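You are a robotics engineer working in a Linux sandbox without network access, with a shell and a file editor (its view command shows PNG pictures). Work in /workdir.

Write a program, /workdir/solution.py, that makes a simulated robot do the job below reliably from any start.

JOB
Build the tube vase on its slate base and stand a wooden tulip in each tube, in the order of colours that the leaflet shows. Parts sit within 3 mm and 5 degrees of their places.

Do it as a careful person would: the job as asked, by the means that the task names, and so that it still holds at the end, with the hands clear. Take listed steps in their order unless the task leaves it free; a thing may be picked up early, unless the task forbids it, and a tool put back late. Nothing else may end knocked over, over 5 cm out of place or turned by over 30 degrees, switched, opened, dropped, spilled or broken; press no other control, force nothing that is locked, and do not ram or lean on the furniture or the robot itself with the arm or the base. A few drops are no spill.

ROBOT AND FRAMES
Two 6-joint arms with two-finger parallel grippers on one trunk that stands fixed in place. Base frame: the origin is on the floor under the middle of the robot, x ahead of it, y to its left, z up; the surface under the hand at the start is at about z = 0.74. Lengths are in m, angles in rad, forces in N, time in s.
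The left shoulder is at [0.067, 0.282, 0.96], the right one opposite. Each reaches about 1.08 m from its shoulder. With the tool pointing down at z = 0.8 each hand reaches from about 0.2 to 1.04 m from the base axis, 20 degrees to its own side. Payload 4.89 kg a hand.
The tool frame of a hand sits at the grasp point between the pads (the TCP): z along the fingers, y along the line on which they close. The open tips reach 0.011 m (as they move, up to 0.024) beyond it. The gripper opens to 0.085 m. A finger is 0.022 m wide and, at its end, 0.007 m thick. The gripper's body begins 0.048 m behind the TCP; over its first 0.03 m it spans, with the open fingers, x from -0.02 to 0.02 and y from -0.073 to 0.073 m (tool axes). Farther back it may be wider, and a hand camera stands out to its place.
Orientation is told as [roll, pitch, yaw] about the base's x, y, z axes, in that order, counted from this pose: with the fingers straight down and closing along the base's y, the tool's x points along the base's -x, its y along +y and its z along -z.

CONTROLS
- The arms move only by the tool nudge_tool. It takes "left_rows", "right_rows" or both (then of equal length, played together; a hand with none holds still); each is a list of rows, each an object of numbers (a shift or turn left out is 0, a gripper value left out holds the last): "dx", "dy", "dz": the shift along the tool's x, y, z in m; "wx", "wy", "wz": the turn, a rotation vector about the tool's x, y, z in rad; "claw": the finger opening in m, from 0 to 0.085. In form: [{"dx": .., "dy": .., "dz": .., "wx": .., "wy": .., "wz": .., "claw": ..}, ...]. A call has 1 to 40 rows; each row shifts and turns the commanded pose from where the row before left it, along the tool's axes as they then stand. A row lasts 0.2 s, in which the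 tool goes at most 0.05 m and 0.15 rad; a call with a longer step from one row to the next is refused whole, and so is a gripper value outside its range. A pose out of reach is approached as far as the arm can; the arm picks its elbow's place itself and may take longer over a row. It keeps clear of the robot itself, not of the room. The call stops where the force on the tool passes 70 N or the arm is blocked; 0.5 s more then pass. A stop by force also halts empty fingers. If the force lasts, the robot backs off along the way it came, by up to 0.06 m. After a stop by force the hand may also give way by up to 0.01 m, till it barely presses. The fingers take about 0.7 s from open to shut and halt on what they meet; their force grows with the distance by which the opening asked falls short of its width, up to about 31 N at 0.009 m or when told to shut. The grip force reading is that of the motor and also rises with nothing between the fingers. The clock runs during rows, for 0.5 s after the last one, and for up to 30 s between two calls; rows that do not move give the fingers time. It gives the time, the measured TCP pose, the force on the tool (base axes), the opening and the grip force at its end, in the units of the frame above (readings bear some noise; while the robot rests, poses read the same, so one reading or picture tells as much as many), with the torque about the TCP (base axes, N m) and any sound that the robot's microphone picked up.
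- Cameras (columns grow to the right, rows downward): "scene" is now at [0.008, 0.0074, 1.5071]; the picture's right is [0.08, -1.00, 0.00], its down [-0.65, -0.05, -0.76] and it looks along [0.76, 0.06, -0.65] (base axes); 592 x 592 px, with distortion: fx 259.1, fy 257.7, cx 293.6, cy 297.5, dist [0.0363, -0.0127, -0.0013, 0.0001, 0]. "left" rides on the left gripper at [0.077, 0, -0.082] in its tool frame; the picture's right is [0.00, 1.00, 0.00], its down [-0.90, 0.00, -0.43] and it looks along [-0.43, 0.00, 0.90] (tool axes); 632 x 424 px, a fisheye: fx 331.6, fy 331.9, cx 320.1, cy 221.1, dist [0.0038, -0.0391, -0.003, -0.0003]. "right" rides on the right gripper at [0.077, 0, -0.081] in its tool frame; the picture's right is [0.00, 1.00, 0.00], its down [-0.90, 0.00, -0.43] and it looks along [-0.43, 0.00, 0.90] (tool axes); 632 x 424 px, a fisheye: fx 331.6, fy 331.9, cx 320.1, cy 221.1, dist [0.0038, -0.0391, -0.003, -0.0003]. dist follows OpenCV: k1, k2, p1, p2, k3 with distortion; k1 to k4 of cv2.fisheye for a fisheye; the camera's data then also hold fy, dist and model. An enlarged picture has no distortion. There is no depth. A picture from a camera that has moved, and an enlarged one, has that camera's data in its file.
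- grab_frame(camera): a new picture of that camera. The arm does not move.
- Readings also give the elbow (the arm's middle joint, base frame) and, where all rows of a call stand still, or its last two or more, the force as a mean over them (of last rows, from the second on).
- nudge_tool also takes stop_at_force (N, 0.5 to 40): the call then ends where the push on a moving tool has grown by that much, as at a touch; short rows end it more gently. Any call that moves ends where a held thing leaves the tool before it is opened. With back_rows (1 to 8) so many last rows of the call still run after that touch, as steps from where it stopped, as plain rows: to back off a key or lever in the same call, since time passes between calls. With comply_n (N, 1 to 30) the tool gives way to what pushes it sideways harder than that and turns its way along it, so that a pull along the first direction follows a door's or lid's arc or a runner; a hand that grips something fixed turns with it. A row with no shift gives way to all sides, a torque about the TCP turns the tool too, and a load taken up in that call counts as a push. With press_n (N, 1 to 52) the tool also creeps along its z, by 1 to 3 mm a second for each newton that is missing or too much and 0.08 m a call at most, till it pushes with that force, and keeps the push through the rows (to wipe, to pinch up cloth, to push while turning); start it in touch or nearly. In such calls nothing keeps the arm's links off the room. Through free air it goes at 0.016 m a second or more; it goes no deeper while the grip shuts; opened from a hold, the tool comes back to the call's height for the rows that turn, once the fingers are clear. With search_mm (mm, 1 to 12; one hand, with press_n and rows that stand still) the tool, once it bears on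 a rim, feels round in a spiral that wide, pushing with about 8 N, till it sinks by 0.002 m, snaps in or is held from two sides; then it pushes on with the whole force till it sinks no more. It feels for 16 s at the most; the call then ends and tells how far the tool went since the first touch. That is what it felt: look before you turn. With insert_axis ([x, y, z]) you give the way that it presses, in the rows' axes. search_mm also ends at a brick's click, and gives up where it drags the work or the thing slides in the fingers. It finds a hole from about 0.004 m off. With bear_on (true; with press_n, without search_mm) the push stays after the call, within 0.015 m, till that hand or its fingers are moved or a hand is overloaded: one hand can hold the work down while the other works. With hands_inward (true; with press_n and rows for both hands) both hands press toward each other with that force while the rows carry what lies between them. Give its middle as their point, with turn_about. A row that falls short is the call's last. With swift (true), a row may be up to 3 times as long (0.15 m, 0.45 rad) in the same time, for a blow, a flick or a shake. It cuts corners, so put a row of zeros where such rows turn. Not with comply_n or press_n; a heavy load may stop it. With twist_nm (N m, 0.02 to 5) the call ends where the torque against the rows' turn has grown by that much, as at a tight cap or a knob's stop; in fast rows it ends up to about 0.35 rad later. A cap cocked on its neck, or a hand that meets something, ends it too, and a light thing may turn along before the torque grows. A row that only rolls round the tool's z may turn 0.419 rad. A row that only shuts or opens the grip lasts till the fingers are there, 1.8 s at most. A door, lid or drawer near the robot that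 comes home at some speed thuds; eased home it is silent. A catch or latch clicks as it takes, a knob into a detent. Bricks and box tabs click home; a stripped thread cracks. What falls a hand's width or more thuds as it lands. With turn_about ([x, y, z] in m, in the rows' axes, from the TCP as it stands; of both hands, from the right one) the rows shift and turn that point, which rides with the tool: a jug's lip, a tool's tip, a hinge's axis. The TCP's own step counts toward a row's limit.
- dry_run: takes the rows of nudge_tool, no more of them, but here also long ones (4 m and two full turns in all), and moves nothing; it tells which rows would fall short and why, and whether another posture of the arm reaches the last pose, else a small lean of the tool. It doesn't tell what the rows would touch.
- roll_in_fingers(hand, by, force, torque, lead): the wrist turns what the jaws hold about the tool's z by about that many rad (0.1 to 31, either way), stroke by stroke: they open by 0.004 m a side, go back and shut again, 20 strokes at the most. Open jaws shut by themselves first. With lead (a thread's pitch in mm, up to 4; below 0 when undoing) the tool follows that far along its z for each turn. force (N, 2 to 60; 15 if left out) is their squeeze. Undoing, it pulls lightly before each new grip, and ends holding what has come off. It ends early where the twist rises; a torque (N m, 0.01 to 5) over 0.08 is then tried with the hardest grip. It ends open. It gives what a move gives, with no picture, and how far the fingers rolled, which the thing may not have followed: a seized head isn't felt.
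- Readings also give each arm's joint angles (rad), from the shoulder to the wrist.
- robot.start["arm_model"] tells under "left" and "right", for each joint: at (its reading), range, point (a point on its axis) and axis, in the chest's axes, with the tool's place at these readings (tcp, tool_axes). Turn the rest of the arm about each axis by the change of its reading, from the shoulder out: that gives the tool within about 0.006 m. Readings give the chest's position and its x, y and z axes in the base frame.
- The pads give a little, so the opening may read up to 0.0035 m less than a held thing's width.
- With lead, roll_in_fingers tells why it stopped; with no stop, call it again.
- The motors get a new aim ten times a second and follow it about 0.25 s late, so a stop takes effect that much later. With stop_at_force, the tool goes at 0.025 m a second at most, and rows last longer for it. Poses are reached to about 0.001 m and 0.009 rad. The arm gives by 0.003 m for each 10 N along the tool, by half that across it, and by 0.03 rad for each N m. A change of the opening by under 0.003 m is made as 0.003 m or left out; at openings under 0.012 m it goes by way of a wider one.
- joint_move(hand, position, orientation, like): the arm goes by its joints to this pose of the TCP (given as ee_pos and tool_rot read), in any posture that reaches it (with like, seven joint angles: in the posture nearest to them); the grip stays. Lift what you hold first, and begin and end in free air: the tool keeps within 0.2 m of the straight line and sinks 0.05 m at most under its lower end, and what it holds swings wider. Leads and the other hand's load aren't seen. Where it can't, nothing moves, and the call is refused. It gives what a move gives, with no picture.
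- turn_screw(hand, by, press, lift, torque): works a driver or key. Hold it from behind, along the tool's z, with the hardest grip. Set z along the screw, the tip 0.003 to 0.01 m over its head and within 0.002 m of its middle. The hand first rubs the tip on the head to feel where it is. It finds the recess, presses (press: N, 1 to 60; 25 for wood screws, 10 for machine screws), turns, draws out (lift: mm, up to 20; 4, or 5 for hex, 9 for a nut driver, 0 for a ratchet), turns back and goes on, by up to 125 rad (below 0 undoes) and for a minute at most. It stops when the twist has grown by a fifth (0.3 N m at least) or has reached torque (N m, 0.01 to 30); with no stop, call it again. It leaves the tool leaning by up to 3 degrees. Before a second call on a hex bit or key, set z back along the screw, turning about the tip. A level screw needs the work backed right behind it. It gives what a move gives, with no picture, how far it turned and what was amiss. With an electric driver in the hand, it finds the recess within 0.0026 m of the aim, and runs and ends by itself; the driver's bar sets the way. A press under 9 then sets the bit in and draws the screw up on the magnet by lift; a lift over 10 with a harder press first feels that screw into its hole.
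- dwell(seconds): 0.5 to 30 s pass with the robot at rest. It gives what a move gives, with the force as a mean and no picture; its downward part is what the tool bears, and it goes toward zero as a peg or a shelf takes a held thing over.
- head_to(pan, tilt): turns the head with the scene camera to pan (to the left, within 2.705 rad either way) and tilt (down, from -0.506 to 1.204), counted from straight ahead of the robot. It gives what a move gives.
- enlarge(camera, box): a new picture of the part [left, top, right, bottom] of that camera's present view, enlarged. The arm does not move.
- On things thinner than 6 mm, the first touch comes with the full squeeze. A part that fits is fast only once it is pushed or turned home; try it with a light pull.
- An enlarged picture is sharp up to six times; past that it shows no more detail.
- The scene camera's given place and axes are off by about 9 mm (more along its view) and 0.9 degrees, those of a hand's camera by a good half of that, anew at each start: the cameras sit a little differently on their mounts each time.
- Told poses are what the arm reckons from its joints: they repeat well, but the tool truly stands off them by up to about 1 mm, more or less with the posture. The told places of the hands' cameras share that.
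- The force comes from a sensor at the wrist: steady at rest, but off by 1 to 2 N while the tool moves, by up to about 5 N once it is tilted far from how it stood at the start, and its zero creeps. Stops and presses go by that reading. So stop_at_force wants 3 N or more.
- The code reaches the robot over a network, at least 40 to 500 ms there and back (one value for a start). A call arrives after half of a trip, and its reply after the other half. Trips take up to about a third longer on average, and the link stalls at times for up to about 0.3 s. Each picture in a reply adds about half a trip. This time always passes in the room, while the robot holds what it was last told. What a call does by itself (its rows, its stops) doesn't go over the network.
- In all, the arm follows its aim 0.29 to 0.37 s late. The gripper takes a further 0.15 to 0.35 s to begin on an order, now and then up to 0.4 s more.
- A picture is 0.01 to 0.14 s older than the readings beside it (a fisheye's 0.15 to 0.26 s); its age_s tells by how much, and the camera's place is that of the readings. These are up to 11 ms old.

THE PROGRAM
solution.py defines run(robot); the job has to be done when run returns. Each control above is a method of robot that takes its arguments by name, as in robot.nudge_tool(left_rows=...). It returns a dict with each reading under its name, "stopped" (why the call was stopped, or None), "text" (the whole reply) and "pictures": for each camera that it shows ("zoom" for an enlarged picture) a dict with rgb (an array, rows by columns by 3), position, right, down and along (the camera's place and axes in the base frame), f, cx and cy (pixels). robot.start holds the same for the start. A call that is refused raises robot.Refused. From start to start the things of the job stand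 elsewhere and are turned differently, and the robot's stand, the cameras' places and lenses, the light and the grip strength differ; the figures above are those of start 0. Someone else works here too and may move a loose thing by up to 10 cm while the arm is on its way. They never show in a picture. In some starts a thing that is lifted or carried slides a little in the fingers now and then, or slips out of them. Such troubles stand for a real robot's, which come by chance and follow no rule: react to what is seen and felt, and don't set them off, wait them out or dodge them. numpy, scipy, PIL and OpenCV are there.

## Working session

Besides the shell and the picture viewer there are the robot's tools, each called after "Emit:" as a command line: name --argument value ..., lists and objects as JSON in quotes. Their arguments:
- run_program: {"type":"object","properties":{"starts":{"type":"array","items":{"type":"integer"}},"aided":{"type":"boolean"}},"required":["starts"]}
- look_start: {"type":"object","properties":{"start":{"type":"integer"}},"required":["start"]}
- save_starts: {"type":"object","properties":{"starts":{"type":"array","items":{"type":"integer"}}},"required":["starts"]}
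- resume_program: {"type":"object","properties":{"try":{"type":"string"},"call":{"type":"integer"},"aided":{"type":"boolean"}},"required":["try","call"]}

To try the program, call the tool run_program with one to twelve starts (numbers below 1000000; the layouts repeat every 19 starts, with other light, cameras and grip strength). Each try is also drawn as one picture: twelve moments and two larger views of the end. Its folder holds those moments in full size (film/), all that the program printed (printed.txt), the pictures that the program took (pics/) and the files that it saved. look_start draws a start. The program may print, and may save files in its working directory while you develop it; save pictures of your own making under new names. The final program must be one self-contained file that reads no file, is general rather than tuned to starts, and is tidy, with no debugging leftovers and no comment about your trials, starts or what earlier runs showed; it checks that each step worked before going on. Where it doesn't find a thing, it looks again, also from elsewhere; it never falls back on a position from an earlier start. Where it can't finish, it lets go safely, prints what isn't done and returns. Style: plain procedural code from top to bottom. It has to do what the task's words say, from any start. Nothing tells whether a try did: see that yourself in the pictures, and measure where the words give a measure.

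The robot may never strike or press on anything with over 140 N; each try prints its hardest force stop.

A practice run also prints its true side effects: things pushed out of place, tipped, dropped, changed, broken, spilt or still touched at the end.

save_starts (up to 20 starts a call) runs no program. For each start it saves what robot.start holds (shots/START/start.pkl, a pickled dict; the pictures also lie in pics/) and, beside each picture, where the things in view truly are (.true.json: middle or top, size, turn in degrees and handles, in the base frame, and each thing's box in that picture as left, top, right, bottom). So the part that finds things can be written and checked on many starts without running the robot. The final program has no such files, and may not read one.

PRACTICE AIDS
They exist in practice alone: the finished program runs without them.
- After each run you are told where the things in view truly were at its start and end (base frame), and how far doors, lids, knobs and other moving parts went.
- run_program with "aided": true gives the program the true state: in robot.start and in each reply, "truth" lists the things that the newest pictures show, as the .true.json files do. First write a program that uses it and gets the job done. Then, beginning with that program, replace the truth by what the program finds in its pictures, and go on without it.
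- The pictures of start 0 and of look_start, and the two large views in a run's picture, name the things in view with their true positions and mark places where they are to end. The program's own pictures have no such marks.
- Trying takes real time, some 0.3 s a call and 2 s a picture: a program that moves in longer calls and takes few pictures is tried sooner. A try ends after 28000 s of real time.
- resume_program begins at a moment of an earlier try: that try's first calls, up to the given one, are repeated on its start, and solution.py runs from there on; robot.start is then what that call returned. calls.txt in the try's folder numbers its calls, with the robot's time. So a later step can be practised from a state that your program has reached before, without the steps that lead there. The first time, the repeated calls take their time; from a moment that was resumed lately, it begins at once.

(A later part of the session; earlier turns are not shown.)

View /workdir/v/a.png

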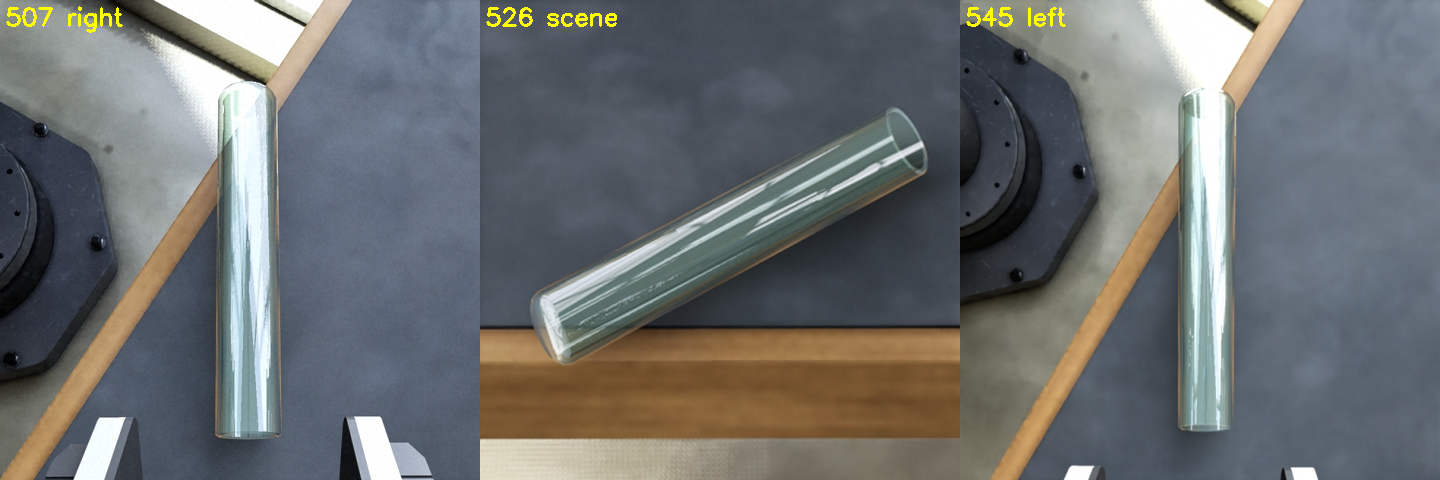

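```bash
cd /workdir; ls; ls dev src; wc -l src/*; cat src/57_seek*
```

```text
__pycache__
dev
mont.py
pics
runs
shots
solution.py
src
src_v1
src_v2
src_v3
src_v4
start0
v
dev:
base0.py
build.sh
c1.py
c2.py
c3.py
c4.py
c5.py
c6.py
cal1.py
chk.py
chk2.py
craft.py
d1.py
d2.py
d3.py
d4.py
e1.py
e2.py
ed.py
ef.py
f1.py
f10.py
f2.py
f3.py
f4.py
f5.py
f6.py
f7.py
f8.py
f9.py
fin.py
final_a.py
g1.py
g2.py
g3.py
g4.py
g5.py
g6.py
g7.py
g8.py
h1.py
h2.py
lg.sh
load.py
log.py
m1.py
m2.py
m3.py
m4.py
m5.py
meas1.py
mk1.py
mk2.py
p.npy
p1.py
p2.py
p3.py
p4.py
r1.py
r2.py
rec.py
resume.sh
sheet.py
shots.py
show.py
show2.py
show3.py
strip.py
survey_only.sh
t1.py
t10.py
t11.py
t12.py
t2.py
t3.py
t4.py
t5.py
t6.py
t7.py
t8.py
t9.py
toppled.pkl
truthstate.py
v1.py
v2.py
why.py
x1.py
x2.py
x3.py
x4.py
x5.py
y1.py
y2.py
y3.py

src:
10_head.py
20_shapes.py
30_vision.py
40_motion.py
50_survey.py
55_finders.py
57_seek.py
58_stock.py
60_plan.py
70_handle.py
80_run.py
    80 src/10_head.py
   105 src/20_shapes.py
   294 src/30_vision.py
   288 src/40_motion.py
   142 src/50_survey.py
   131 src/55_finders.py
   171 src/57_seek.py
   197 src/58_stock.py
   212 src/60_plan.py
   286 src/70_handle.py
   194 src/80_run.py
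  2100 total
# ---------------------------------------------------------------------------------------------
# Seeking a part that has been moved or has fallen
# ---------------------------------------------------------------------------------------------

SLENDER = ("upright", "tube", "tulip")      # the parts that are long along their own z


# What pictures show at the least of a thing that is really there: the agreement of the edges at its low end,
# along its middle and at its high end, and its tint.
EVIDENCE = {"upright": (0.06, 0.13, 0.03, 0), "tube": (0.02, 0.035, 0.02, 0.14), "tulip": (-0.1, 0.06, 0.04, 0.16),
            "slate": (0.07, 0.07, 0.07, 0), "vase": (0.05, 0.04, 0.05, 0)}


def long_axis(kind):
    return 2 if kind in SLENDER else 1


def tints_of(picture, kind, pose, cover):
    """How green a tube, or a tulip's stem, looks in this pose, at as many places as are in view."""
    if kind == "tulip":
        return list(stem_tints(picture, pose, pose[None], cover, 0.003)[0])
    score, share = glassiness(picture, pose[None], [])
    return [score[0] / max(share[0], 0.1)] * int(20 * share[0])


def is_there(pictures, kind, pose, cover):
    """True if the pictures show a thing in this pose. Its ends count for themselves, as the rest looks the same if it shifts."""
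    ends, found = corners_of(kind, np.eye(4))[:, long_axis(kind)], [[], [], [], []]
    for picture in pictures:
        points, directions = visible_edges(picture, kind, pose, cover)
        if len(points) >= 10:
            sections = np.digitize((apply(inverse(pose), points)[:, long_axis(kind)] - ends.min()) / np.ptp(ends), (0.18, 0.8))
            for section, value in zip(sections, agreement(picture, points, directions, np.eye(4)[None], 0.001)[0]):
                found[section].append(value)
        if kind in ("tube", "tulip"):
            found[3] += tints_of(picture, kind, pose, cover)
    margins = [np.mean(values) - least for values, least in zip(found, EVIDENCE.get(kind, (0.12,) * 4)) if len(values) >= 15]
    log('   there', kind, min(margins, default=-1), [round(np.mean(v), 2) if v else 0 for v in found], [len(v) for v in found])
    return len(margins) > 0 and min(margins) > 0


def middle_of(kind, pose):
    corners = corners_of(kind, np.eye(4))
    return apply(pose, (corners.min(axis=0) + corners.max(axis=0)) / 2)


def rests_of(kind, every=None):
    """The ways in which a part can rest on a level top, with its middle over the origin: all that look
    different, or else one for every so many degrees."""
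    standing, fallen = np.eye(4), turn(x=np.pi / 2)
    ways = {"upright": ((standing, 180, 8), (fallen, 360, 5)), "tube": ((standing, 1, 1), (fallen, 180, 5)),
            "tulip": ((turn(x=1.515), 360, 3),)}.get(kind, ((standing, 180, 2.5),))
    return [turn(z=np.radians(yaw - 90)) @ shift(*-middle_of(kind, axes)[:2], -corners_of(kind, axes)[:, 2].min()) @ axes
            for axes, span, step in ways for yaw in (np.arange(0, 360, every) if every else np.arange(0, span, step))]


def unexplained(picture):
    """A copy of the picture in which the edges of the known things do not count."""
    weight = np.ones(picture["image"].shape[:2], np.float32)
    for name in state["things"]:
        if pose_of(name) is not None and name != "rest":
            points, _ = visible_edges(picture, kind_of(name), pose_of(name), all_but(name))
            distances = np.linalg.norm(points - camera_pose(picture)[:3, 3], axis=1)
            for pixel, distance in zip(to_pixels(picture, points), distances):
                cv2.circle(weight, np.round(pixel).astype(int), int(np.ceil(0.0022 * picture["f"] / distance)), 0, -1)
    return {**{key: value for key, value in picture.items() if isinstance(key, str)}, "weight": weight}


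def resemblance(picture, kind, guess, poses, tolerance, cover=()):
    """The likeness of the edges, and for a tube also that of its tint."""
    scores = likeness(picture, kind, guess, poses, tolerance, cover)
    if kind == "tube":
        scores += 0.25 * glassiness(picture, poses, [pose_of(name) for name in TUBES if pose_of(name) is not None])[0]
    return scores


def best_of(kind, scored, count):
    """The best few of these (score, pose) pairs that are not nearly the same."""
    kept = []
    for _, pose in sorted(scored, key=lambda pair: -pair[0]):
        if all(np.linalg.norm(middle_of(kind, pose) - middle_of(kind, other)) > 0.015 or abs(pose[:3, 2] @ other[:3, 2]) < 0.95 for other in kept):
            kept.append(pose)
    return kept[:count]


def leads_in(picture, kind, place, radius):
    """The likeliest resting poses of a part round a place, going by this picture alone."""
    scored, bare = [], {**picture, "cover": []}
    for rest in rests_of(kind):
        guess = shift(*place) @ rest
        poses = poses_round(kind, guess, shift(*place), (radius, radius, 0, 0, 0, 0), 0.003)
        scores = resemblance(bare, kind, guess, poses, 0.003)
        scored.append((scores.max(), poses[scores.argmax()]))
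    return best_of(kind, scored, 3)


def fit_freely(pictures, kind, pose):
    """Fits a pose that may be a little off in any way. Gives how like the part it looks, and the pose."""
    cover, pivot = all_but(), pose @ shift(*middle_of(kind, np.eye(4)))
    spin = 0.0 if "profile" in SHAPES[kind] else 1.0
    ranges = (0.003, 0.003, 0.005, 0.04, 0.04, 0.2 * spin) if kind in SLENDER else (0.003, 0.005, 0.003, 0.02, 0.1, 0.02)
    pose = search(pictures, kind, pose, pivot, ranges, 0.0015, cover)
    pose, _, _ = refine(pictures, kind, pose, pivot, np.array([0.005, 0.005, 0.005, 0.05, 0.05, 0.1 * spin]), cover)
    return np.mean([resemblance(picture, kind, pose, pose[None], 0.001, cover)[0] for picture in pictures]), pose


def follow_lead(pictures, eye, kind, lead):
    """Settles a lead by all pictures: the part may lie higher, and lean, in ways that look the same from that eye."""
    ray = unit(eye - middle_of(kind, lead))
    lead, across = shift(*0.02 * ray) @ lead, unit(np.cross(ray, lead[:3, long_axis(kind)]))
    pivot = shift(*middle_of(kind, lead))
    pivot[:3, :3] = np.c_[np.cross(across, ray), across, ray]
    ranges = (0.011, 0.005, 0.045, 0.0 if "profile" in SHAPES[kind] else 0.2, 0.6 if kind in SLENDER else 0.25, 0.05)
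    return fit_freely(pictures, kind, search(pictures, kind, lead, pivot, ranges, 0.003, all_but()))


def follow_drop(pictures, kind, last):
    """Looks for a part that has come nearly straight down from where it was last."""
    drop = max(0.0, corners_of(kind, last)[:, 2].min() - state["table"])
    guess = shift(z=-drop / 2) @ last
    ranges = (0.01, 0.01, drop / 2 + 0.005, 0.15, 0.15, 0.0)
    return fit_freely(pictures, kind, search(pictures, kind, guess, shift(*middle_of(kind, guess)), ranges, 0.003, all_but()))


def free_hand_for(place):
    """The empty hand whose shoulder is nearer to a place."""
    return min(HANDS, key=lambda hand: (state["held"][hand] is not None, np.linalg.norm(state["shoulder"][hand] - place)))


def turned_over(kind, pose):
    middle = middle_of(kind, np.eye(4))
    return pose @ shift(*middle) @ turn(x=np.pi) @ shift(*-middle)


def examine(kind, pose, last):
    """Looks at a supposed part from near by and from several sides. Gives its pose, or None if it is not there."""
    middle, hand = middle_of(kind, pose), free_hand_for(pose[:3, 3])
    pictures = close_ups(kind, pose, ("scene", OTHER[hand]), 0.025)
    for lean in (0.1, 0.55):
        view(hand, middle, 0.28, -SIDE[hand] * np.pi / 2, lean)
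        pictures += close_ups(kind, pose, [hand], 0.025)
    park(hand)
    score, pose = fit_freely([unexplained(picture) for picture in pictures], kind, pose)
    if kind == "tube" and pose[2, 2] < 0.7:
        ends = [fit_freely(pictures[2:], kind, end) for end in (pose, turned_over(kind, pose))]
        log('ends', [(end[0], apart(end[1], last)) for end in ends])
        pose = max(ends, key=lambda end: end[0] - 0.2 * apart(end[1], last))[1]
    pose, _, _ = refine(pictures, kind, pose, pose, np.array([0.001, 0.001, 0.001, 0.005, 0.005, 0.005]), all_but())
    log('examined', kind, middle_of(kind, pose), pose[:3, 2], score, truth_error(kind, pose))
    return pose if score > 0.1 and is_there(pictures, kind, pose, all_but()) else None


def seek(kind, last):
    """The pose of a lost part, sought round where it was last and then farther off. None if it is nowhere."""
    for ahead, aside in ((0, 0), (0, 0), (-1, 0), (1, 0), (0, -1), (0, 1), (-1, -1), (-1, 1), (1, -1), (1, 1)):
        x, y, _ = middle_of(kind, last) + (0.2 * ahead, 0.26 * aside, 0)
        place = np.array([np.clip(x, 0.6, 1.0), np.clip(y, -0.55, 0.42), state["table"] + 0.01])
        hand, region = free_hand_for(place), patch(place, 0.2, 0.2, 0.1)
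        pictures = [photograph(camera, region) for camera in ("scene", OTHER[hand])]
        view(hand, place, 0.42, lean=0.2)
        pictures = [unexplained(picture) for picture in (*pictures, photograph(hand, region))]
        park(hand)
        scored = [follow_drop(pictures, kind, last)]
        scored += [follow_lead(pictures, camera_pose(picture)[:3, 3], kind, lead)
                   for picture in pictures for lead in leads_in(picture, kind, place, 0.16)]
        log('leads', kind, [(round(score, 2), truth_error(kind, pose)) for score, pose in sorted(scored, key=lambda pair: -pair[0])])
        for pose in best_of(kind, [pair for pair in scored if pair[0] > 0.12], 2):
            pose = examine(kind, pose, last)
            if pose is not None:
                return pose
    return None
```

```bash
cd /workdir; cat src/58_stock*; cat src/70_handle*
```

```text
# ---------------------------------------------------------------------------------------------
# Taking stock
# ---------------------------------------------------------------------------------------------

UPRIGHTS = ("first upright", "second upright")
TUBES = tuple(f"tube {number}" for number in range(1, 6))
TULIPS = tuple(f"tulip {number}" for number in range(1, 6))


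def set_slate(pose):
    """Notes where the slate is, and with it all that has been built on it."""
    note("slate", "slate", pose)
    for name, place in state["places"].items():
        note(name, kind_of(name), pose @ place)
    built = [(kind_of(name), place) for name, place in state["places"].items() if kind_of(name) not in ("tube", "tulip")]
    built.append(("slate", np.eye(4)))
    SHAPES["vase"] = {
        "edges": np.vstack([np.c_[apply(place, SHAPES[kind]["edges"][:, :3]), SHAPES[kind]["edges"][:, 3:] @ place[:3, :3].T]
                            for kind, place in built]),
        "boxes": np.vstack([SHAPES[kind]["boxes"] + np.r_[place[:3, 3], 0, 0, 0, 0] for kind, place in built])}


def set_backdrop():
    """Keeps the arms out of the space behind the farthest part, where other things stand and overhang."""
    tubes = [corners_of("tube", pose_of(name))[:, 0].max() for name in TUBES if pose_of(name) is not None]
    state["far bound"] = max(state["far bound"], pose_of("slate")[0, 3] + 0.13, *tubes)
    state["backdrop"] = [(shift(state["far bound"] + room + 0.2, -0.3, state["table"] + height), np.array([0.2, 0.8, half]), 0)
                         for room, height, half in ((0.028, 0.12, 0.12), (0.0, 0.285, 0.045))]


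def level_frame(pose, height):
    """A level frame at this height along a part's z, with its x along the part if that lies."""
    lies = abs(pose[2, 2]) < 0.5
    return shift(*apply(pose, (0, 0, height))) @ turn(z=np.arctan2(pose[1, 2], pose[0, 2]) if lies else yaw_of(pose))


def spot(cameras, name, reach):
    """Looks at a thing from where these cameras are. True if it is within `reach` of where it was thought to be."""
    kind, guess = "vase" if name == "slate" else kind_of(name), pose_of(name)
    cover = all_but(name, *state["places"]) if kind == "vase" else all_but(name)
    pictures = close_ups(kind, guess, cameras, reach + 0.005)
    pivot = level_frame(guess, 0.1 if kind == "tulip" else 0.0)
    turning = 0.0 if kind == "tube" and guess[2, 2] > 0.7 else 1.0
    pose = search(pictures, kind, guess, pivot, (reach, reach, 0, 0, 0, turning * 4 * reach), 0.001, cover)
    pose, _, _ = refine(pictures, kind, pose, pivot, np.array([0.005, 0.005, 0.0001, 0.0002, 0.0002, 0.05 * turning]), cover)
    log('spot', name, twist_of(inverse(pivot) @ pose @ inverse(guess) @ pivot) * 1000, truth_error(kind, pose))
    if not (is_there(pictures, kind, pose, cover) or kind == "vase" and is_there(pictures, name, pose, all_but(name))):
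        return False
    if kind == "vase":
        set_slate(pose)
    else:
        note(name, kind, pose)
    return True


def find_again(name):
    """Seeks a thing whose place is not known, with the hands high enough to pass over it."""
    kind = "vase" if name == "slate" else kind_of(name)
    state["keep over"] = 0.28 if kind == "vase" else 0.16
    pose = seek(kind, state["last seen"][name])
    state["keep over"] = 0.0
    if pose is None:
        raise Impasse(f"the {name} cannot be found")
    if kind == "vase":
        set_slate(shift(*pose[:2, 3], state["table"]) @ turn(z=(yaw_of(pose) + np.pi / 2) % np.pi - np.pi / 2))
    else:
        note(name, kind, pose)
    if kind == "tulip":
        state["colours"][name] = flower_colour(close_ups(kind, pose, ("scene", "left")), pose)


def find_lost():
    for name in state["things"]:
        if pose_of(name) is None:
            find_again(name)


def check_vase():
    """Looks whether the vase still stands where it did, and finds it again if not."""
    if pose_of("slate") is not None and not spot(CAMERAS, "slate", 0.004):
        lose("slate", "slate", pose_of("slate"))
        for name in state["places"]:
            note(name, kind_of(name), None)
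    if pose_of("slate") is None:
        find_again("slate")


def take_stock():
    """Looks whether each loose thing still is where it was, and finds those again that are not."""
    for name in ("wide rail", "narrow rail", *UPRIGHTS, *TUBES, *TULIPS):
        if name not in state["places"] and pose_of(name) is not None and not spot(CAMERAS, name, 0.004):
            lose(name, kind_of(name), pose_of(name))
    find_lost()
    set_backdrop()


def calibrate_cameras():
    """Gives True if the pictures of each hand's camera agree with each other once it is calibrated."""
    slate, block = pose_of("slate")[:3, 3], pose_of("block")[:3, 3]
    pictures = [photograph("scene", patch(slate - (0.1, 0, 0), 0.2, 0.2, 0.03)),
                photograph("scene", patch((slate + block) / 2, 0.2, 0.33, 0.03))]
    for hand in HANDS:
        pictures += calibration_views(hand)
        park(hand)
        pictures.append(photograph(hand, np.vstack([corners_of(name, pose_of(name), 0.02) for name in FLAT])))
    for rough in (True, False, False):
        sightings = [sighting for picture in pictures for sighting in sightings_in(picture, rough)]
        agreed = calibrate(sightings)
    log('calibration', len(agreed), agreed.sum(), state["table"], [twist_of(state["correction"][h]) for h in HANDS])
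    cameras = [sighting[0]["camera"] for good, sighting in zip(agreed, sightings) if good]
    return all(cameras.count(hand) >= 6 for hand in HANDS)


def survey_uprights():
    for name, (x, y) in zip(UPRIGHTS, BLOCK_SLOTS):
        guess = pose_of("block") @ shift(x, y, BLOCK_HEIGHT)
        lose(name, "upright", guess)
        note(name, "upright", find_upright(close_ups("upright", guess, ("scene", "right")), name, guess, 0.006))


def survey_tubes():
    """Finds the tubes from the lookouts, and any that are missing with the right hand at other places."""
    middle, poses = pose_of("block")[:3, 3] + (0.02, 0.1, 0), []
    region = patch(middle, 0.28, 0.3, TUBE_LENGTH)
    for heading in (None, 0.0, 1.2, -0.6):
        if heading is not None:
            view("right", middle, 0.5, heading, 0.8, heading)
        poses += find_tubes([photograph(camera, region) for camera in CAMERAS], middle, 0.38, 5 - len(poses), poses)
        if len(poses) == 5:
            break
    park("right")
    for name, pose in itertools.zip_longest(TUBES, poses):
        lose(name, "tube", shift(*middle))
        note(name, "tube", pose)


def survey_tulips():
    """Finds the tulips and the rest on which they lie, if need be with the left hand right over them."""
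    middle = pose_of("slate")[:3, 3] + (-0.08, 0.32, 0.029)
    for distance in (None, 0.4):
        if distance is not None:
            view("left", middle, distance)
        pictures = [photograph(camera, patch(middle, 0.21, 0.21, 0.02)) for camera in ("scene", "left")]
        poses = find_tulips(pictures, middle, 0.27, middle[2])[:5]
        if len(poses) == 5:
            break
    park("left")
    if len(poses) < 3:
        raise Impasse("the tulips cannot be found")
    middle = np.mean([middle_of("tulip", pose) for pose in poses], axis=0)
    heading = np.median([np.arctan2(pose[1, 2], pose[0, 2]) for pose in poses])
    note("rest", "rest", shift(*middle[:2], state["table"]) @ turn(z=heading))
    state["left bound"] = max(state["left bound"], middle[1] + 0.26)
    for name, pose in itertools.zip_longest(TULIPS, poses):
        lose(name, "tulip", poses[0])
        if pose is not None:
            note(name, "tulip", pose)
            state["colours"][name] = flower_colour(pictures, pose)


def read_leaflet():
    """Finds the leaflet and reads the order of the colours, by the scene camera and else by a hand's."""
    foot = pose_of("slate")[:3, 3] + (0.13, 0.2, 0)
    for camera in CAMERAS:
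        if camera != "scene":
            view(camera, foot + (0.06, 0, 0.12), 0.5, lean=0.9)
        leaflet = find_leaflet(photograph(camera, patch(foot + (0.06, 0, 0), 0.1, 0.3, 0.28)), foot)
        state["wanted"] = None if leaflet is None else read_strip(camera, leaflet)
        if camera != "scene":
            park(camera)
        if state["wanted"] is not None:
            return note("leaflet", "leaflet", leaflet)
    raise Impasse("the order of the colours cannot be read from the leaflet")


def survey():
    for hand in HANDS:
        park(hand)
    turn_head(0.0, 0.65)
    for _ in range(3):
        state["things"].clear()
        find_flat_parts()
        if calibrate_cameras():
            break
    else:
        raise Impasse("the cameras' pictures do not agree with each other")
    set_slate(pose_of("slate"))
    state["near bound"] = min(corners_of(name, pose_of(name))[:, 0].min() for name in FLAT)
    read_leaflet()
    survey_uprights()
    survey_tubes()
    survey_tulips()
    find_lost()
    set_backdrop()
    state["keep over"] = 0.0


# ---------------------------------------------------------------------------------------------
# Taking a part and fitting it
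# ---------------------------------------------------------------------------------------------

def seat_of(place):
    return pose_of("slate") @ place


def check_grip(hand, name, width):
    if not width - 0.0045 < finger_gap(hand) < width + 0.0035:
        raise Trouble(f"the fingers are {1000 * finger_gap(hand):.0f} mm apart, and the {name} is {1000 * width:.0f} mm across")


def lift_clear(hand):
    """Goes up till the fingers and their load are free of everything, and inward where the reach asks for it."""
    start, balls, boxes = state["aim"][hand], carried_balls(hand), obstacles()
    inward = unit(state["shoulder"][hand][:2] - start[:2, 3])
    for pull, height in itertools.product((0.0, 0.02, 0.06), np.arange(CARRY, 0.2, 0.015)):
        goal = shift(*pull * inward, height) @ start
        if crowding(hand, [goal], balls, boxes) < np.inf:
            return move(hand, [goal], pace=0.4)


def pick(name, hand, held_at, stand_off):
    kind, opening = kind_of(name), opening_for(kind_of(name), held_at)
    state["tried"].append(pose_of(name) @ held_at)
    park(OTHER[hand])
    travel(hand, stand_off, opening)
    for reach in (0.012, 0.004):
        if not spot([hand], name, reach):
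            raise Trouble(f"the {name} is no longer where it was")
        tool = pose_of(name) @ held_at
        settle(hand, raised(tool, CLEAR))
    feel(hand, [raised(tool, height) for height in (0.025, 0.02, 0.015, 0.011, 0.008, 0.005, 0.003, 0.0015, 0.0)], 6)
    log('down', (tool_pose(hand) - tool)[:3, 3] * 1000, bool(state["readings"]["stopped"]))
    if state["readings"]["stopped"] and apart(tool_pose(hand), tool) > 0.003:
        raise Trouble(f"the fingers met something on their way down to the {name}")
    set_fingers(hand, 0.0)
    log('gap', finger_gap(hand), state["readings"][hand + "_grip_force"], state["readings"][hand + "_wrist_force"])
    try:
        check_grip(hand, name, width_of(kind, held_at))
    except Trouble:
        set_fingers(hand, opening)
        raise
    slip = twist_of(inverse(tool_pose(hand)) @ tool)
    state["held"][hand] = (name, step_of(slip * (1, 0, 1, 0, 1, 0)) @ inverse(held_at))
    state["taken from"][name] = (pose_of(name), tool)
    note(name, kind, None)
    lift_clear(hand)
    measure_hold(hand)


def held_pose(hand):
    return tool_pose(hand) @ state["held"][hand][1]


def cover_of_vase(hand):
    kind = kind_of(state["held"][hand][0])
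    return all_but("slate", *state["places"]) + ([] if kind == "tube" else placed_boxes(kind, held_pose(hand)))


def watch(hand, later):
    """Brings the free hand's camera to see the held part from the side, where its sliding shows best."""
    free, kind, part = OTHER[hand], kind_of(state["held"][hand][0]), held_pose(hand)
    points = apply(part, part_balls(kind)[:, :3])
    points = np.vstack([points, np.tile(raised(part, -0.04)[:3, 3], (len(points) // 2, 1))])
    target, cover, options = points.mean(axis=0), covering_boxes(free, [hand]) + all_but("slate", *state["places"]), []
    for heading, lean, spin in itertools.product(np.arange(-2.1, 2.2, 0.3), (0.15, 0.4, 0.7, 1.0), (0.0, 1.0)):
        for distance, aside in itertools.product((0.26, 0.33, 0.43), (0.0, -0.35, 0.35)):
            pose = looking(free, target, distance, leaning(heading, lean, spin * heading), aside)
            eye = (pose @ state["mount"][free])[:3, 3]
            slant = 1 - abs(unit(target - eye) @ tool_pose(hand)[:3, 1])
            options.append((3 * slant + 2 * distance + 0.2 * abs(aside) + 0.5 * apart(pose, tool_pose(free)), eye, pose))
    boxes, balls, best, least = obstacles(arm=hand, later=later), gripper_balls(0.085), None, np.inf
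    for cost, eye, pose in sorted(options, key=lambda option: option[0]):
        if cost < least:
            cost += crowding(free, [pose], balls, boxes, room=0.04)
        if cost < least:
            cost += 4 * hidden(eye, points, cover).mean()
        if cost < least and route(free, pose, 0.085) is not None:
            best, least = pose, cost
    log('watch', least, best is not None and best[:3, 3], best is not None and lean_and_spin(best))
    if best is not None and apart(best, state["aim"][free]) > 0.03:
        travel(free, best, 0.085)


def measure_vase(hand, seat, camera):
    """Looks where the vase stands, just before this hand adds to it."""
    guess, kind, cover = pose_of("slate"), kind_of(state["held"][hand][0]), cover_of_vase(hand)
    pictures = close_ups("vase", guess, [camera])
    if kind in ("upright", "tube"):
        pictures.append(photograph(camera, patch(seat[:3, 3], 0.055, 0.06, ENTRIES[kind][0])))
    pivot = shift(*seat[:2, 3], guess[2, 3]) @ turn(z=yaw_of(guess))
    pose = search(pictures, "vase", guess, pivot, (0.006, 0.006, 0, 0, 0, 0.02), 0.001, cover)
    pose, _, _ = refine(pictures, "vase", pose, pivot, np.array([0.005, 0.005, 0.0001, 0.0002, 0.0002, 0.02]), cover)
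    log('vase', twist_of(inverse(pivot) @ pose @ inverse(guess) @ pivot) * 1000, truth_error("slate", pose))
    if not is_there(pictures, "vase", pose, cover):
        raise Trouble("the vase no longer stands as it did")
    set_slate(pose)


def side_view(hand, seat):
    """The free hand's picture of the held part and its seat, set straight by the vase that it shows."""
    kind, slate = kind_of(state["held"][hand][0]), pose_of("slate")
    picture = photograph(OTHER[hand], np.vstack([corners_of(kind, held_pose(hand), 0.025), patch(seat[:3, 3], 0.05, 0.06, -0.02)]))
    pose, share, _ = refine([picture], "vase", slate, seat, np.array([0.001, 0.001, 0.001, 0.0002, 0.0002, 0.001]), cover_of_vase(hand))
    log('  side', (pose @ inverse(slate) @ seat - seat)[:3, 3] * 1000, share)
    if share > 0.35:
        picture["told"] = slate @ inverse(pose) @ picture["told"]
    return picture


def find_hold(hand):
    """Seeks a part that has swung or slid far in the fingers, and notes how it lies there if it is found."""
    name, hold = state["held"][hand]
    kind, tool = kind_of(name), tool_pose(hand)
    pivot = tool @ pinch_of(hand) @ turn(y=np.arctan2(*hold[[0, 2], long_axis(kind)]))
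    pictures = [unexplained(photograph(camera, around(pivot[:3, 3], 0.18))) for camera in CAMERAS]
    body = np.array([ball for ball in gripper_balls(finger_gap(hand)) if ball[2] < -0.05 and ball[0] < 0.05])
    fits = [(-1.0, tool @ hold)]
    for swung in [pivot @ turn(y=swing) for swing in np.arange(-1.8, 1.9, 0.3)]:
        guess = swung @ inverse(pivot) @ tool @ hold
        score, pose = fit_freely(pictures, kind, search(pictures, kind, guess, swung, (0.012, 0, 0.11, 0, 0.16, 0), 0.003, all_but()))
        inside = apply(inverse(tool) @ pose, part_balls(kind)[:, None, :3])
        past_body = kind == "tulip" and (inverse(tool) @ pose)[0, 2] * hold[0, 2] < 0
        if not past_body and (np.linalg.norm(inside - body[:, :3], axis=2) > 0.7 * body[:, 3]).all():
            fits.append((score, pose))
    _, pose = max(fits, key=lambda fit: fit[0])
    log('far hold', twist_of(inverse(pivot) @ pose @ inverse(tool @ hold) @ pivot) * 1000, [round(fit[0], 2) for fit in fits], truth_error(kind, pose))
    if is_there(pictures, kind, pose, all_but()):
        state["held"][hand] = (name, inverse(tool) @ pose)


def measure_hold(hand, seat=None):
    """Looks at how the part now lies in the fingers, in which it may have slid and turned."""
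    name, hold = state["held"][hand]
    kind, tool, cover = kind_of(name), tool_pose(hand), all_but(name)
    guess = tool @ hold
    check_grip(hand, name, width_of(kind, inverse(hold)))
    pictures = close_ups(kind, guess, CAMERAS if seat is None else [hand], 0.025) + ([] if seat is None else [side_view(hand, seat)])
    pivot = shift(*(tool @ pinch_of(hand))[:3, 3]) @ turn(z=yaw_of(tool @ turn(z=np.pi / 2)) - np.pi / 2)
    fits = []
    for ranges, favour in (((0.002, 0, 0.002, 0, 0.02, 0), 1.15), ((0.01, 0, 0.006 if "rail" in kind else 0.028, 0, 0.3, 0), 1.0)):
        pose = search(pictures, kind, guess, pivot, ranges, 0.001, cover)
        pose, _, _ = refine(pictures, kind, pose, pivot, np.array([0.002, 0.001, 0.002, 0.003, 0.02, 0.003]), cover)
        possible = seat is None or pose[2, 3] > seat[2, 3] - 0.008
        fits.append((possible * favour * sum(likeness(picture, kind, pose, pose[None], 0.0007, cover)[0] for picture in pictures), pose))
    _, pose = max(fits, key=lambda fit: fit[0])
    log('hold', name, twist_of(inverse(pivot) @ pose @ inverse(guess) @ pivot) * 1000, [fit[0] for fit in fits], truth_error(kind, guess), truth_error(kind, pose))
    seen = is_there(pictures, kind, pose, cover)
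    if seen:
        state["held"][hand] = (name, inverse(tool) @ pose)
    if not seen or np.linalg.norm(twist_of(inverse(guess) @ pose)[3:]) > 0.11:
        find_hold(hand)
        raise Trouble(f"the {name} does not lie in the fingers as it should")


def misfit(hand, seat):
    """How far the held part is beside its seat, how far it has yet to go down, and by what angle it leans."""
    kind, pose = kind_of(state["held"][hand][0]), inverse(seat) @ held_pose(hand)
    return np.hypot(*pose[:2, 3]), pose[2, 3] - last_height(kind, inverse(state["held"][hand][1])), np.arccos(min(1.0, pose[2, 2]))


def lower(hand, seat):
    """Lowers the held part till it bears on something, slowly where it enters an opening."""
    kind, start = kind_of(state["held"][hand][0]), state["aim"][hand]
    top = height = (start @ state["held"][hand][1])[2, 3] - seat[2, 3]
    last, poses = last_height(kind, inverse(state["held"][hand][1])), []
    while height > (last if last > 0.002 else -0.004):
        near = min(abs(height - 0.001 - entry) for entry in (*ENTRIES[kind], last))
        height -= np.clip(near - 0.003, 0.001, 0.005)
        poses.append(raised(start, height - top))
    feel(hand, poses, PUSH[kind])
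    log('lowered', (tool_pose(hand)[:2, 3] - start[:2, 3]) * 1000, np.array(misfit(hand, seat)) * 1000, state["readings"][hand + "_wrist_force"], bool(state["readings"]["stopped"]))


def feel_round(hand, kind):
    """Feels for the opening in a small spiral while the part bears on its rim."""
    before = tool_pose(hand)
    play(hand, [], rest=5, press_n=PUSH[kind], search_mm=3.0, insert_axis=[float(v) for v in -before[2, :3]])
    state["aim"][hand] = tool_pose(hand)
    log('searched', (tool_pose(hand) - before)[:3, 3] * 1000, state["readings"][hand + "_wrist_force"])


def over_seat(hand, place, spin, height):
    """The tool's pose that puts the held part at this height over its opening."""
    name, hold = state["held"][hand]
    return raised(seat_of(place) @ spin @ inverse(hold), ENTRIES[kind_of(name)][0] + height)


def stand_up(hand, goal):
    """Turns a lying part upright, as high as the goal but well back from the vase, and looks how it is held then."""
    start = state["aim"][hand]
    inward = unit(state["shoulder"][hand][:2] - start[:2, 3])
    for pull, share in itertools.product((0.1, 0.05, 0.0), (1.0, 0.7)):
        via = shift(*share * (start - goal)[:2, 3] + pull * inward) @ goal
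        if crowding(hand, [via], carried_balls(hand), obstacles(arm=OTHER[hand])) < 1 and route(hand, via):
            travel(hand, via)
            return measure_hold(hand)


def line_up(hand, place):
    """Brings the held part just over its opening. Gives the way out for the hand, from where it lets go."""
    name, hold = state["held"][hand]
    kind = kind_of(name)
    cost, spin, stand_off = best_place(hand, kind, inverse(hold), seat_of(place), obstacles())
    if cost == np.inf:
        raise Trouble(f"the {name} cannot be brought to its place as it is held")
    last = raised(seat_of(place) @ spin @ inverse(hold), last_height(kind, inverse(hold)))
    log('place', cost, lean_and_spin(last))
    if held_pose(hand)[2, 2] < 0.7:
        stand_up(hand, over_seat(hand, place, spin, CARRY))
    if "rail" in kind:
        travel(hand, shift(*-0.09 * pose_of("slate")[:3, 0]) @ over_seat(hand, place, spin, CARRY))
        measure_vase(hand, seat_of(place), hand)
    travel(hand, over_seat(hand, place, spin, CARRY))
    watch(hand, [last, stand_off])
    measure_hold(hand, seat_of(place))
    move(hand, [over_seat(hand, place, spin, HOVER[kind])], pace=0.4)
    if "rail" not in kind:
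        measure_vase(hand, seat_of(place), OTHER[hand] if kind == "tulip" else hand)
    measure_hold(hand, seat_of(place))
    settle(hand, over_seat(hand, place, spin, HOVER[kind] / 2))
    return inverse(last) @ stand_off


def insert(hand, seat):
    """Lowers the part that is lined up. Gives True once the cameras show it on its seat."""
    kind = kind_of(state["held"][hand][0])
    for attempt in range(3):
        lower(hand, seat)
        measure_hold(hand, seat)
        beside, left, lean = misfit(hand, seat)
        log('misfit', beside * 1000, left * 1000, lean)
        if max(beside, -left) > (0.007 if kind == "tulip" else 0.003) or lean > 0.045:
            return False
        if left < (0.005 if kind == "tulip" else 0.002):
            return True
        if attempt < 2 and kind != "tulip":
            feel_round(hand, kind)
    return False


def is_seated(name, place):
    """Looks whether a part that has been let go sits on its seat. A tulip may lean, and shows only above its tube."""
    kind, seat, cover = kind_of(name), seat_of(place), all_but(name)
    pictures = close_ups(kind, seat, CAMERAS, 0.03 if kind == "tulip" else 0.015)
    pivot, beside, lean, tolerance = seat @ shift(*middle_of(kind, np.eye(4))), 0.002, 0.015, 0.001
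    if kind == "tulip":
        cover.append((seat @ shift(z=TUBE_LENGTH / 2), np.array([0.02, 0.02, TUBE_LENGTH / 2]), 0))
        pivot, beside, lean, tolerance = seat @ shift(z=TUBE_LENGTH), 0.008, 0.11, 0.0014
    pose = search(pictures, kind, seat, pivot, (beside, beside, 0.007, lean, lean, 0), tolerance, cover)
    pose, _, _ = refine(pictures, kind, pose, pivot, np.array([0.001, 0.001, 0.003, 0.01, 0.01, 0.005]), cover)
    off = inverse(seat) @ pose
    log('seated', name, off[:3, 3] * 1000, np.degrees(np.arccos(min(1, off[2, 2]))), truth_error(kind, pose))
    seated = abs(off[2, 3]) < (0.008 if kind == "tulip" else 0.004) and is_there(pictures, kind, pose, cover)
    if seated and kind == "tulip":
        state["colours"][name] = flower_colour(pictures[:1], pose)
    return seated


def set_seated(name, place):
    state["places"][name] = place
    set_slate(pose_of("slate"))


def assemble(hand, place):
    name = state["held"][hand][0]
    kind = kind_of(name)
    for _ in range(3):
        way_back = line_up(hand, place)
        if insert(hand, seat_of(place)):
            break
        lift_clear(hand)
    else:
        raise Trouble(f"the {name} does not go down to its seat")
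    set_fingers(hand, opening_for(kind, inverse(state["held"][hand][1]), leaving=True))
    state["held"][hand] = None
    set_seated(name, place)
    tool = state["aim"][hand]
    move(hand, [raised(tool, 0.0 if kind == "tulip" else CLEAR), tool @ way_back], pace=0.5)
    if not is_seated(name, place):
        raise Trouble(f"the {name} has not stayed on its seat")
    state["knocked"] = False
```

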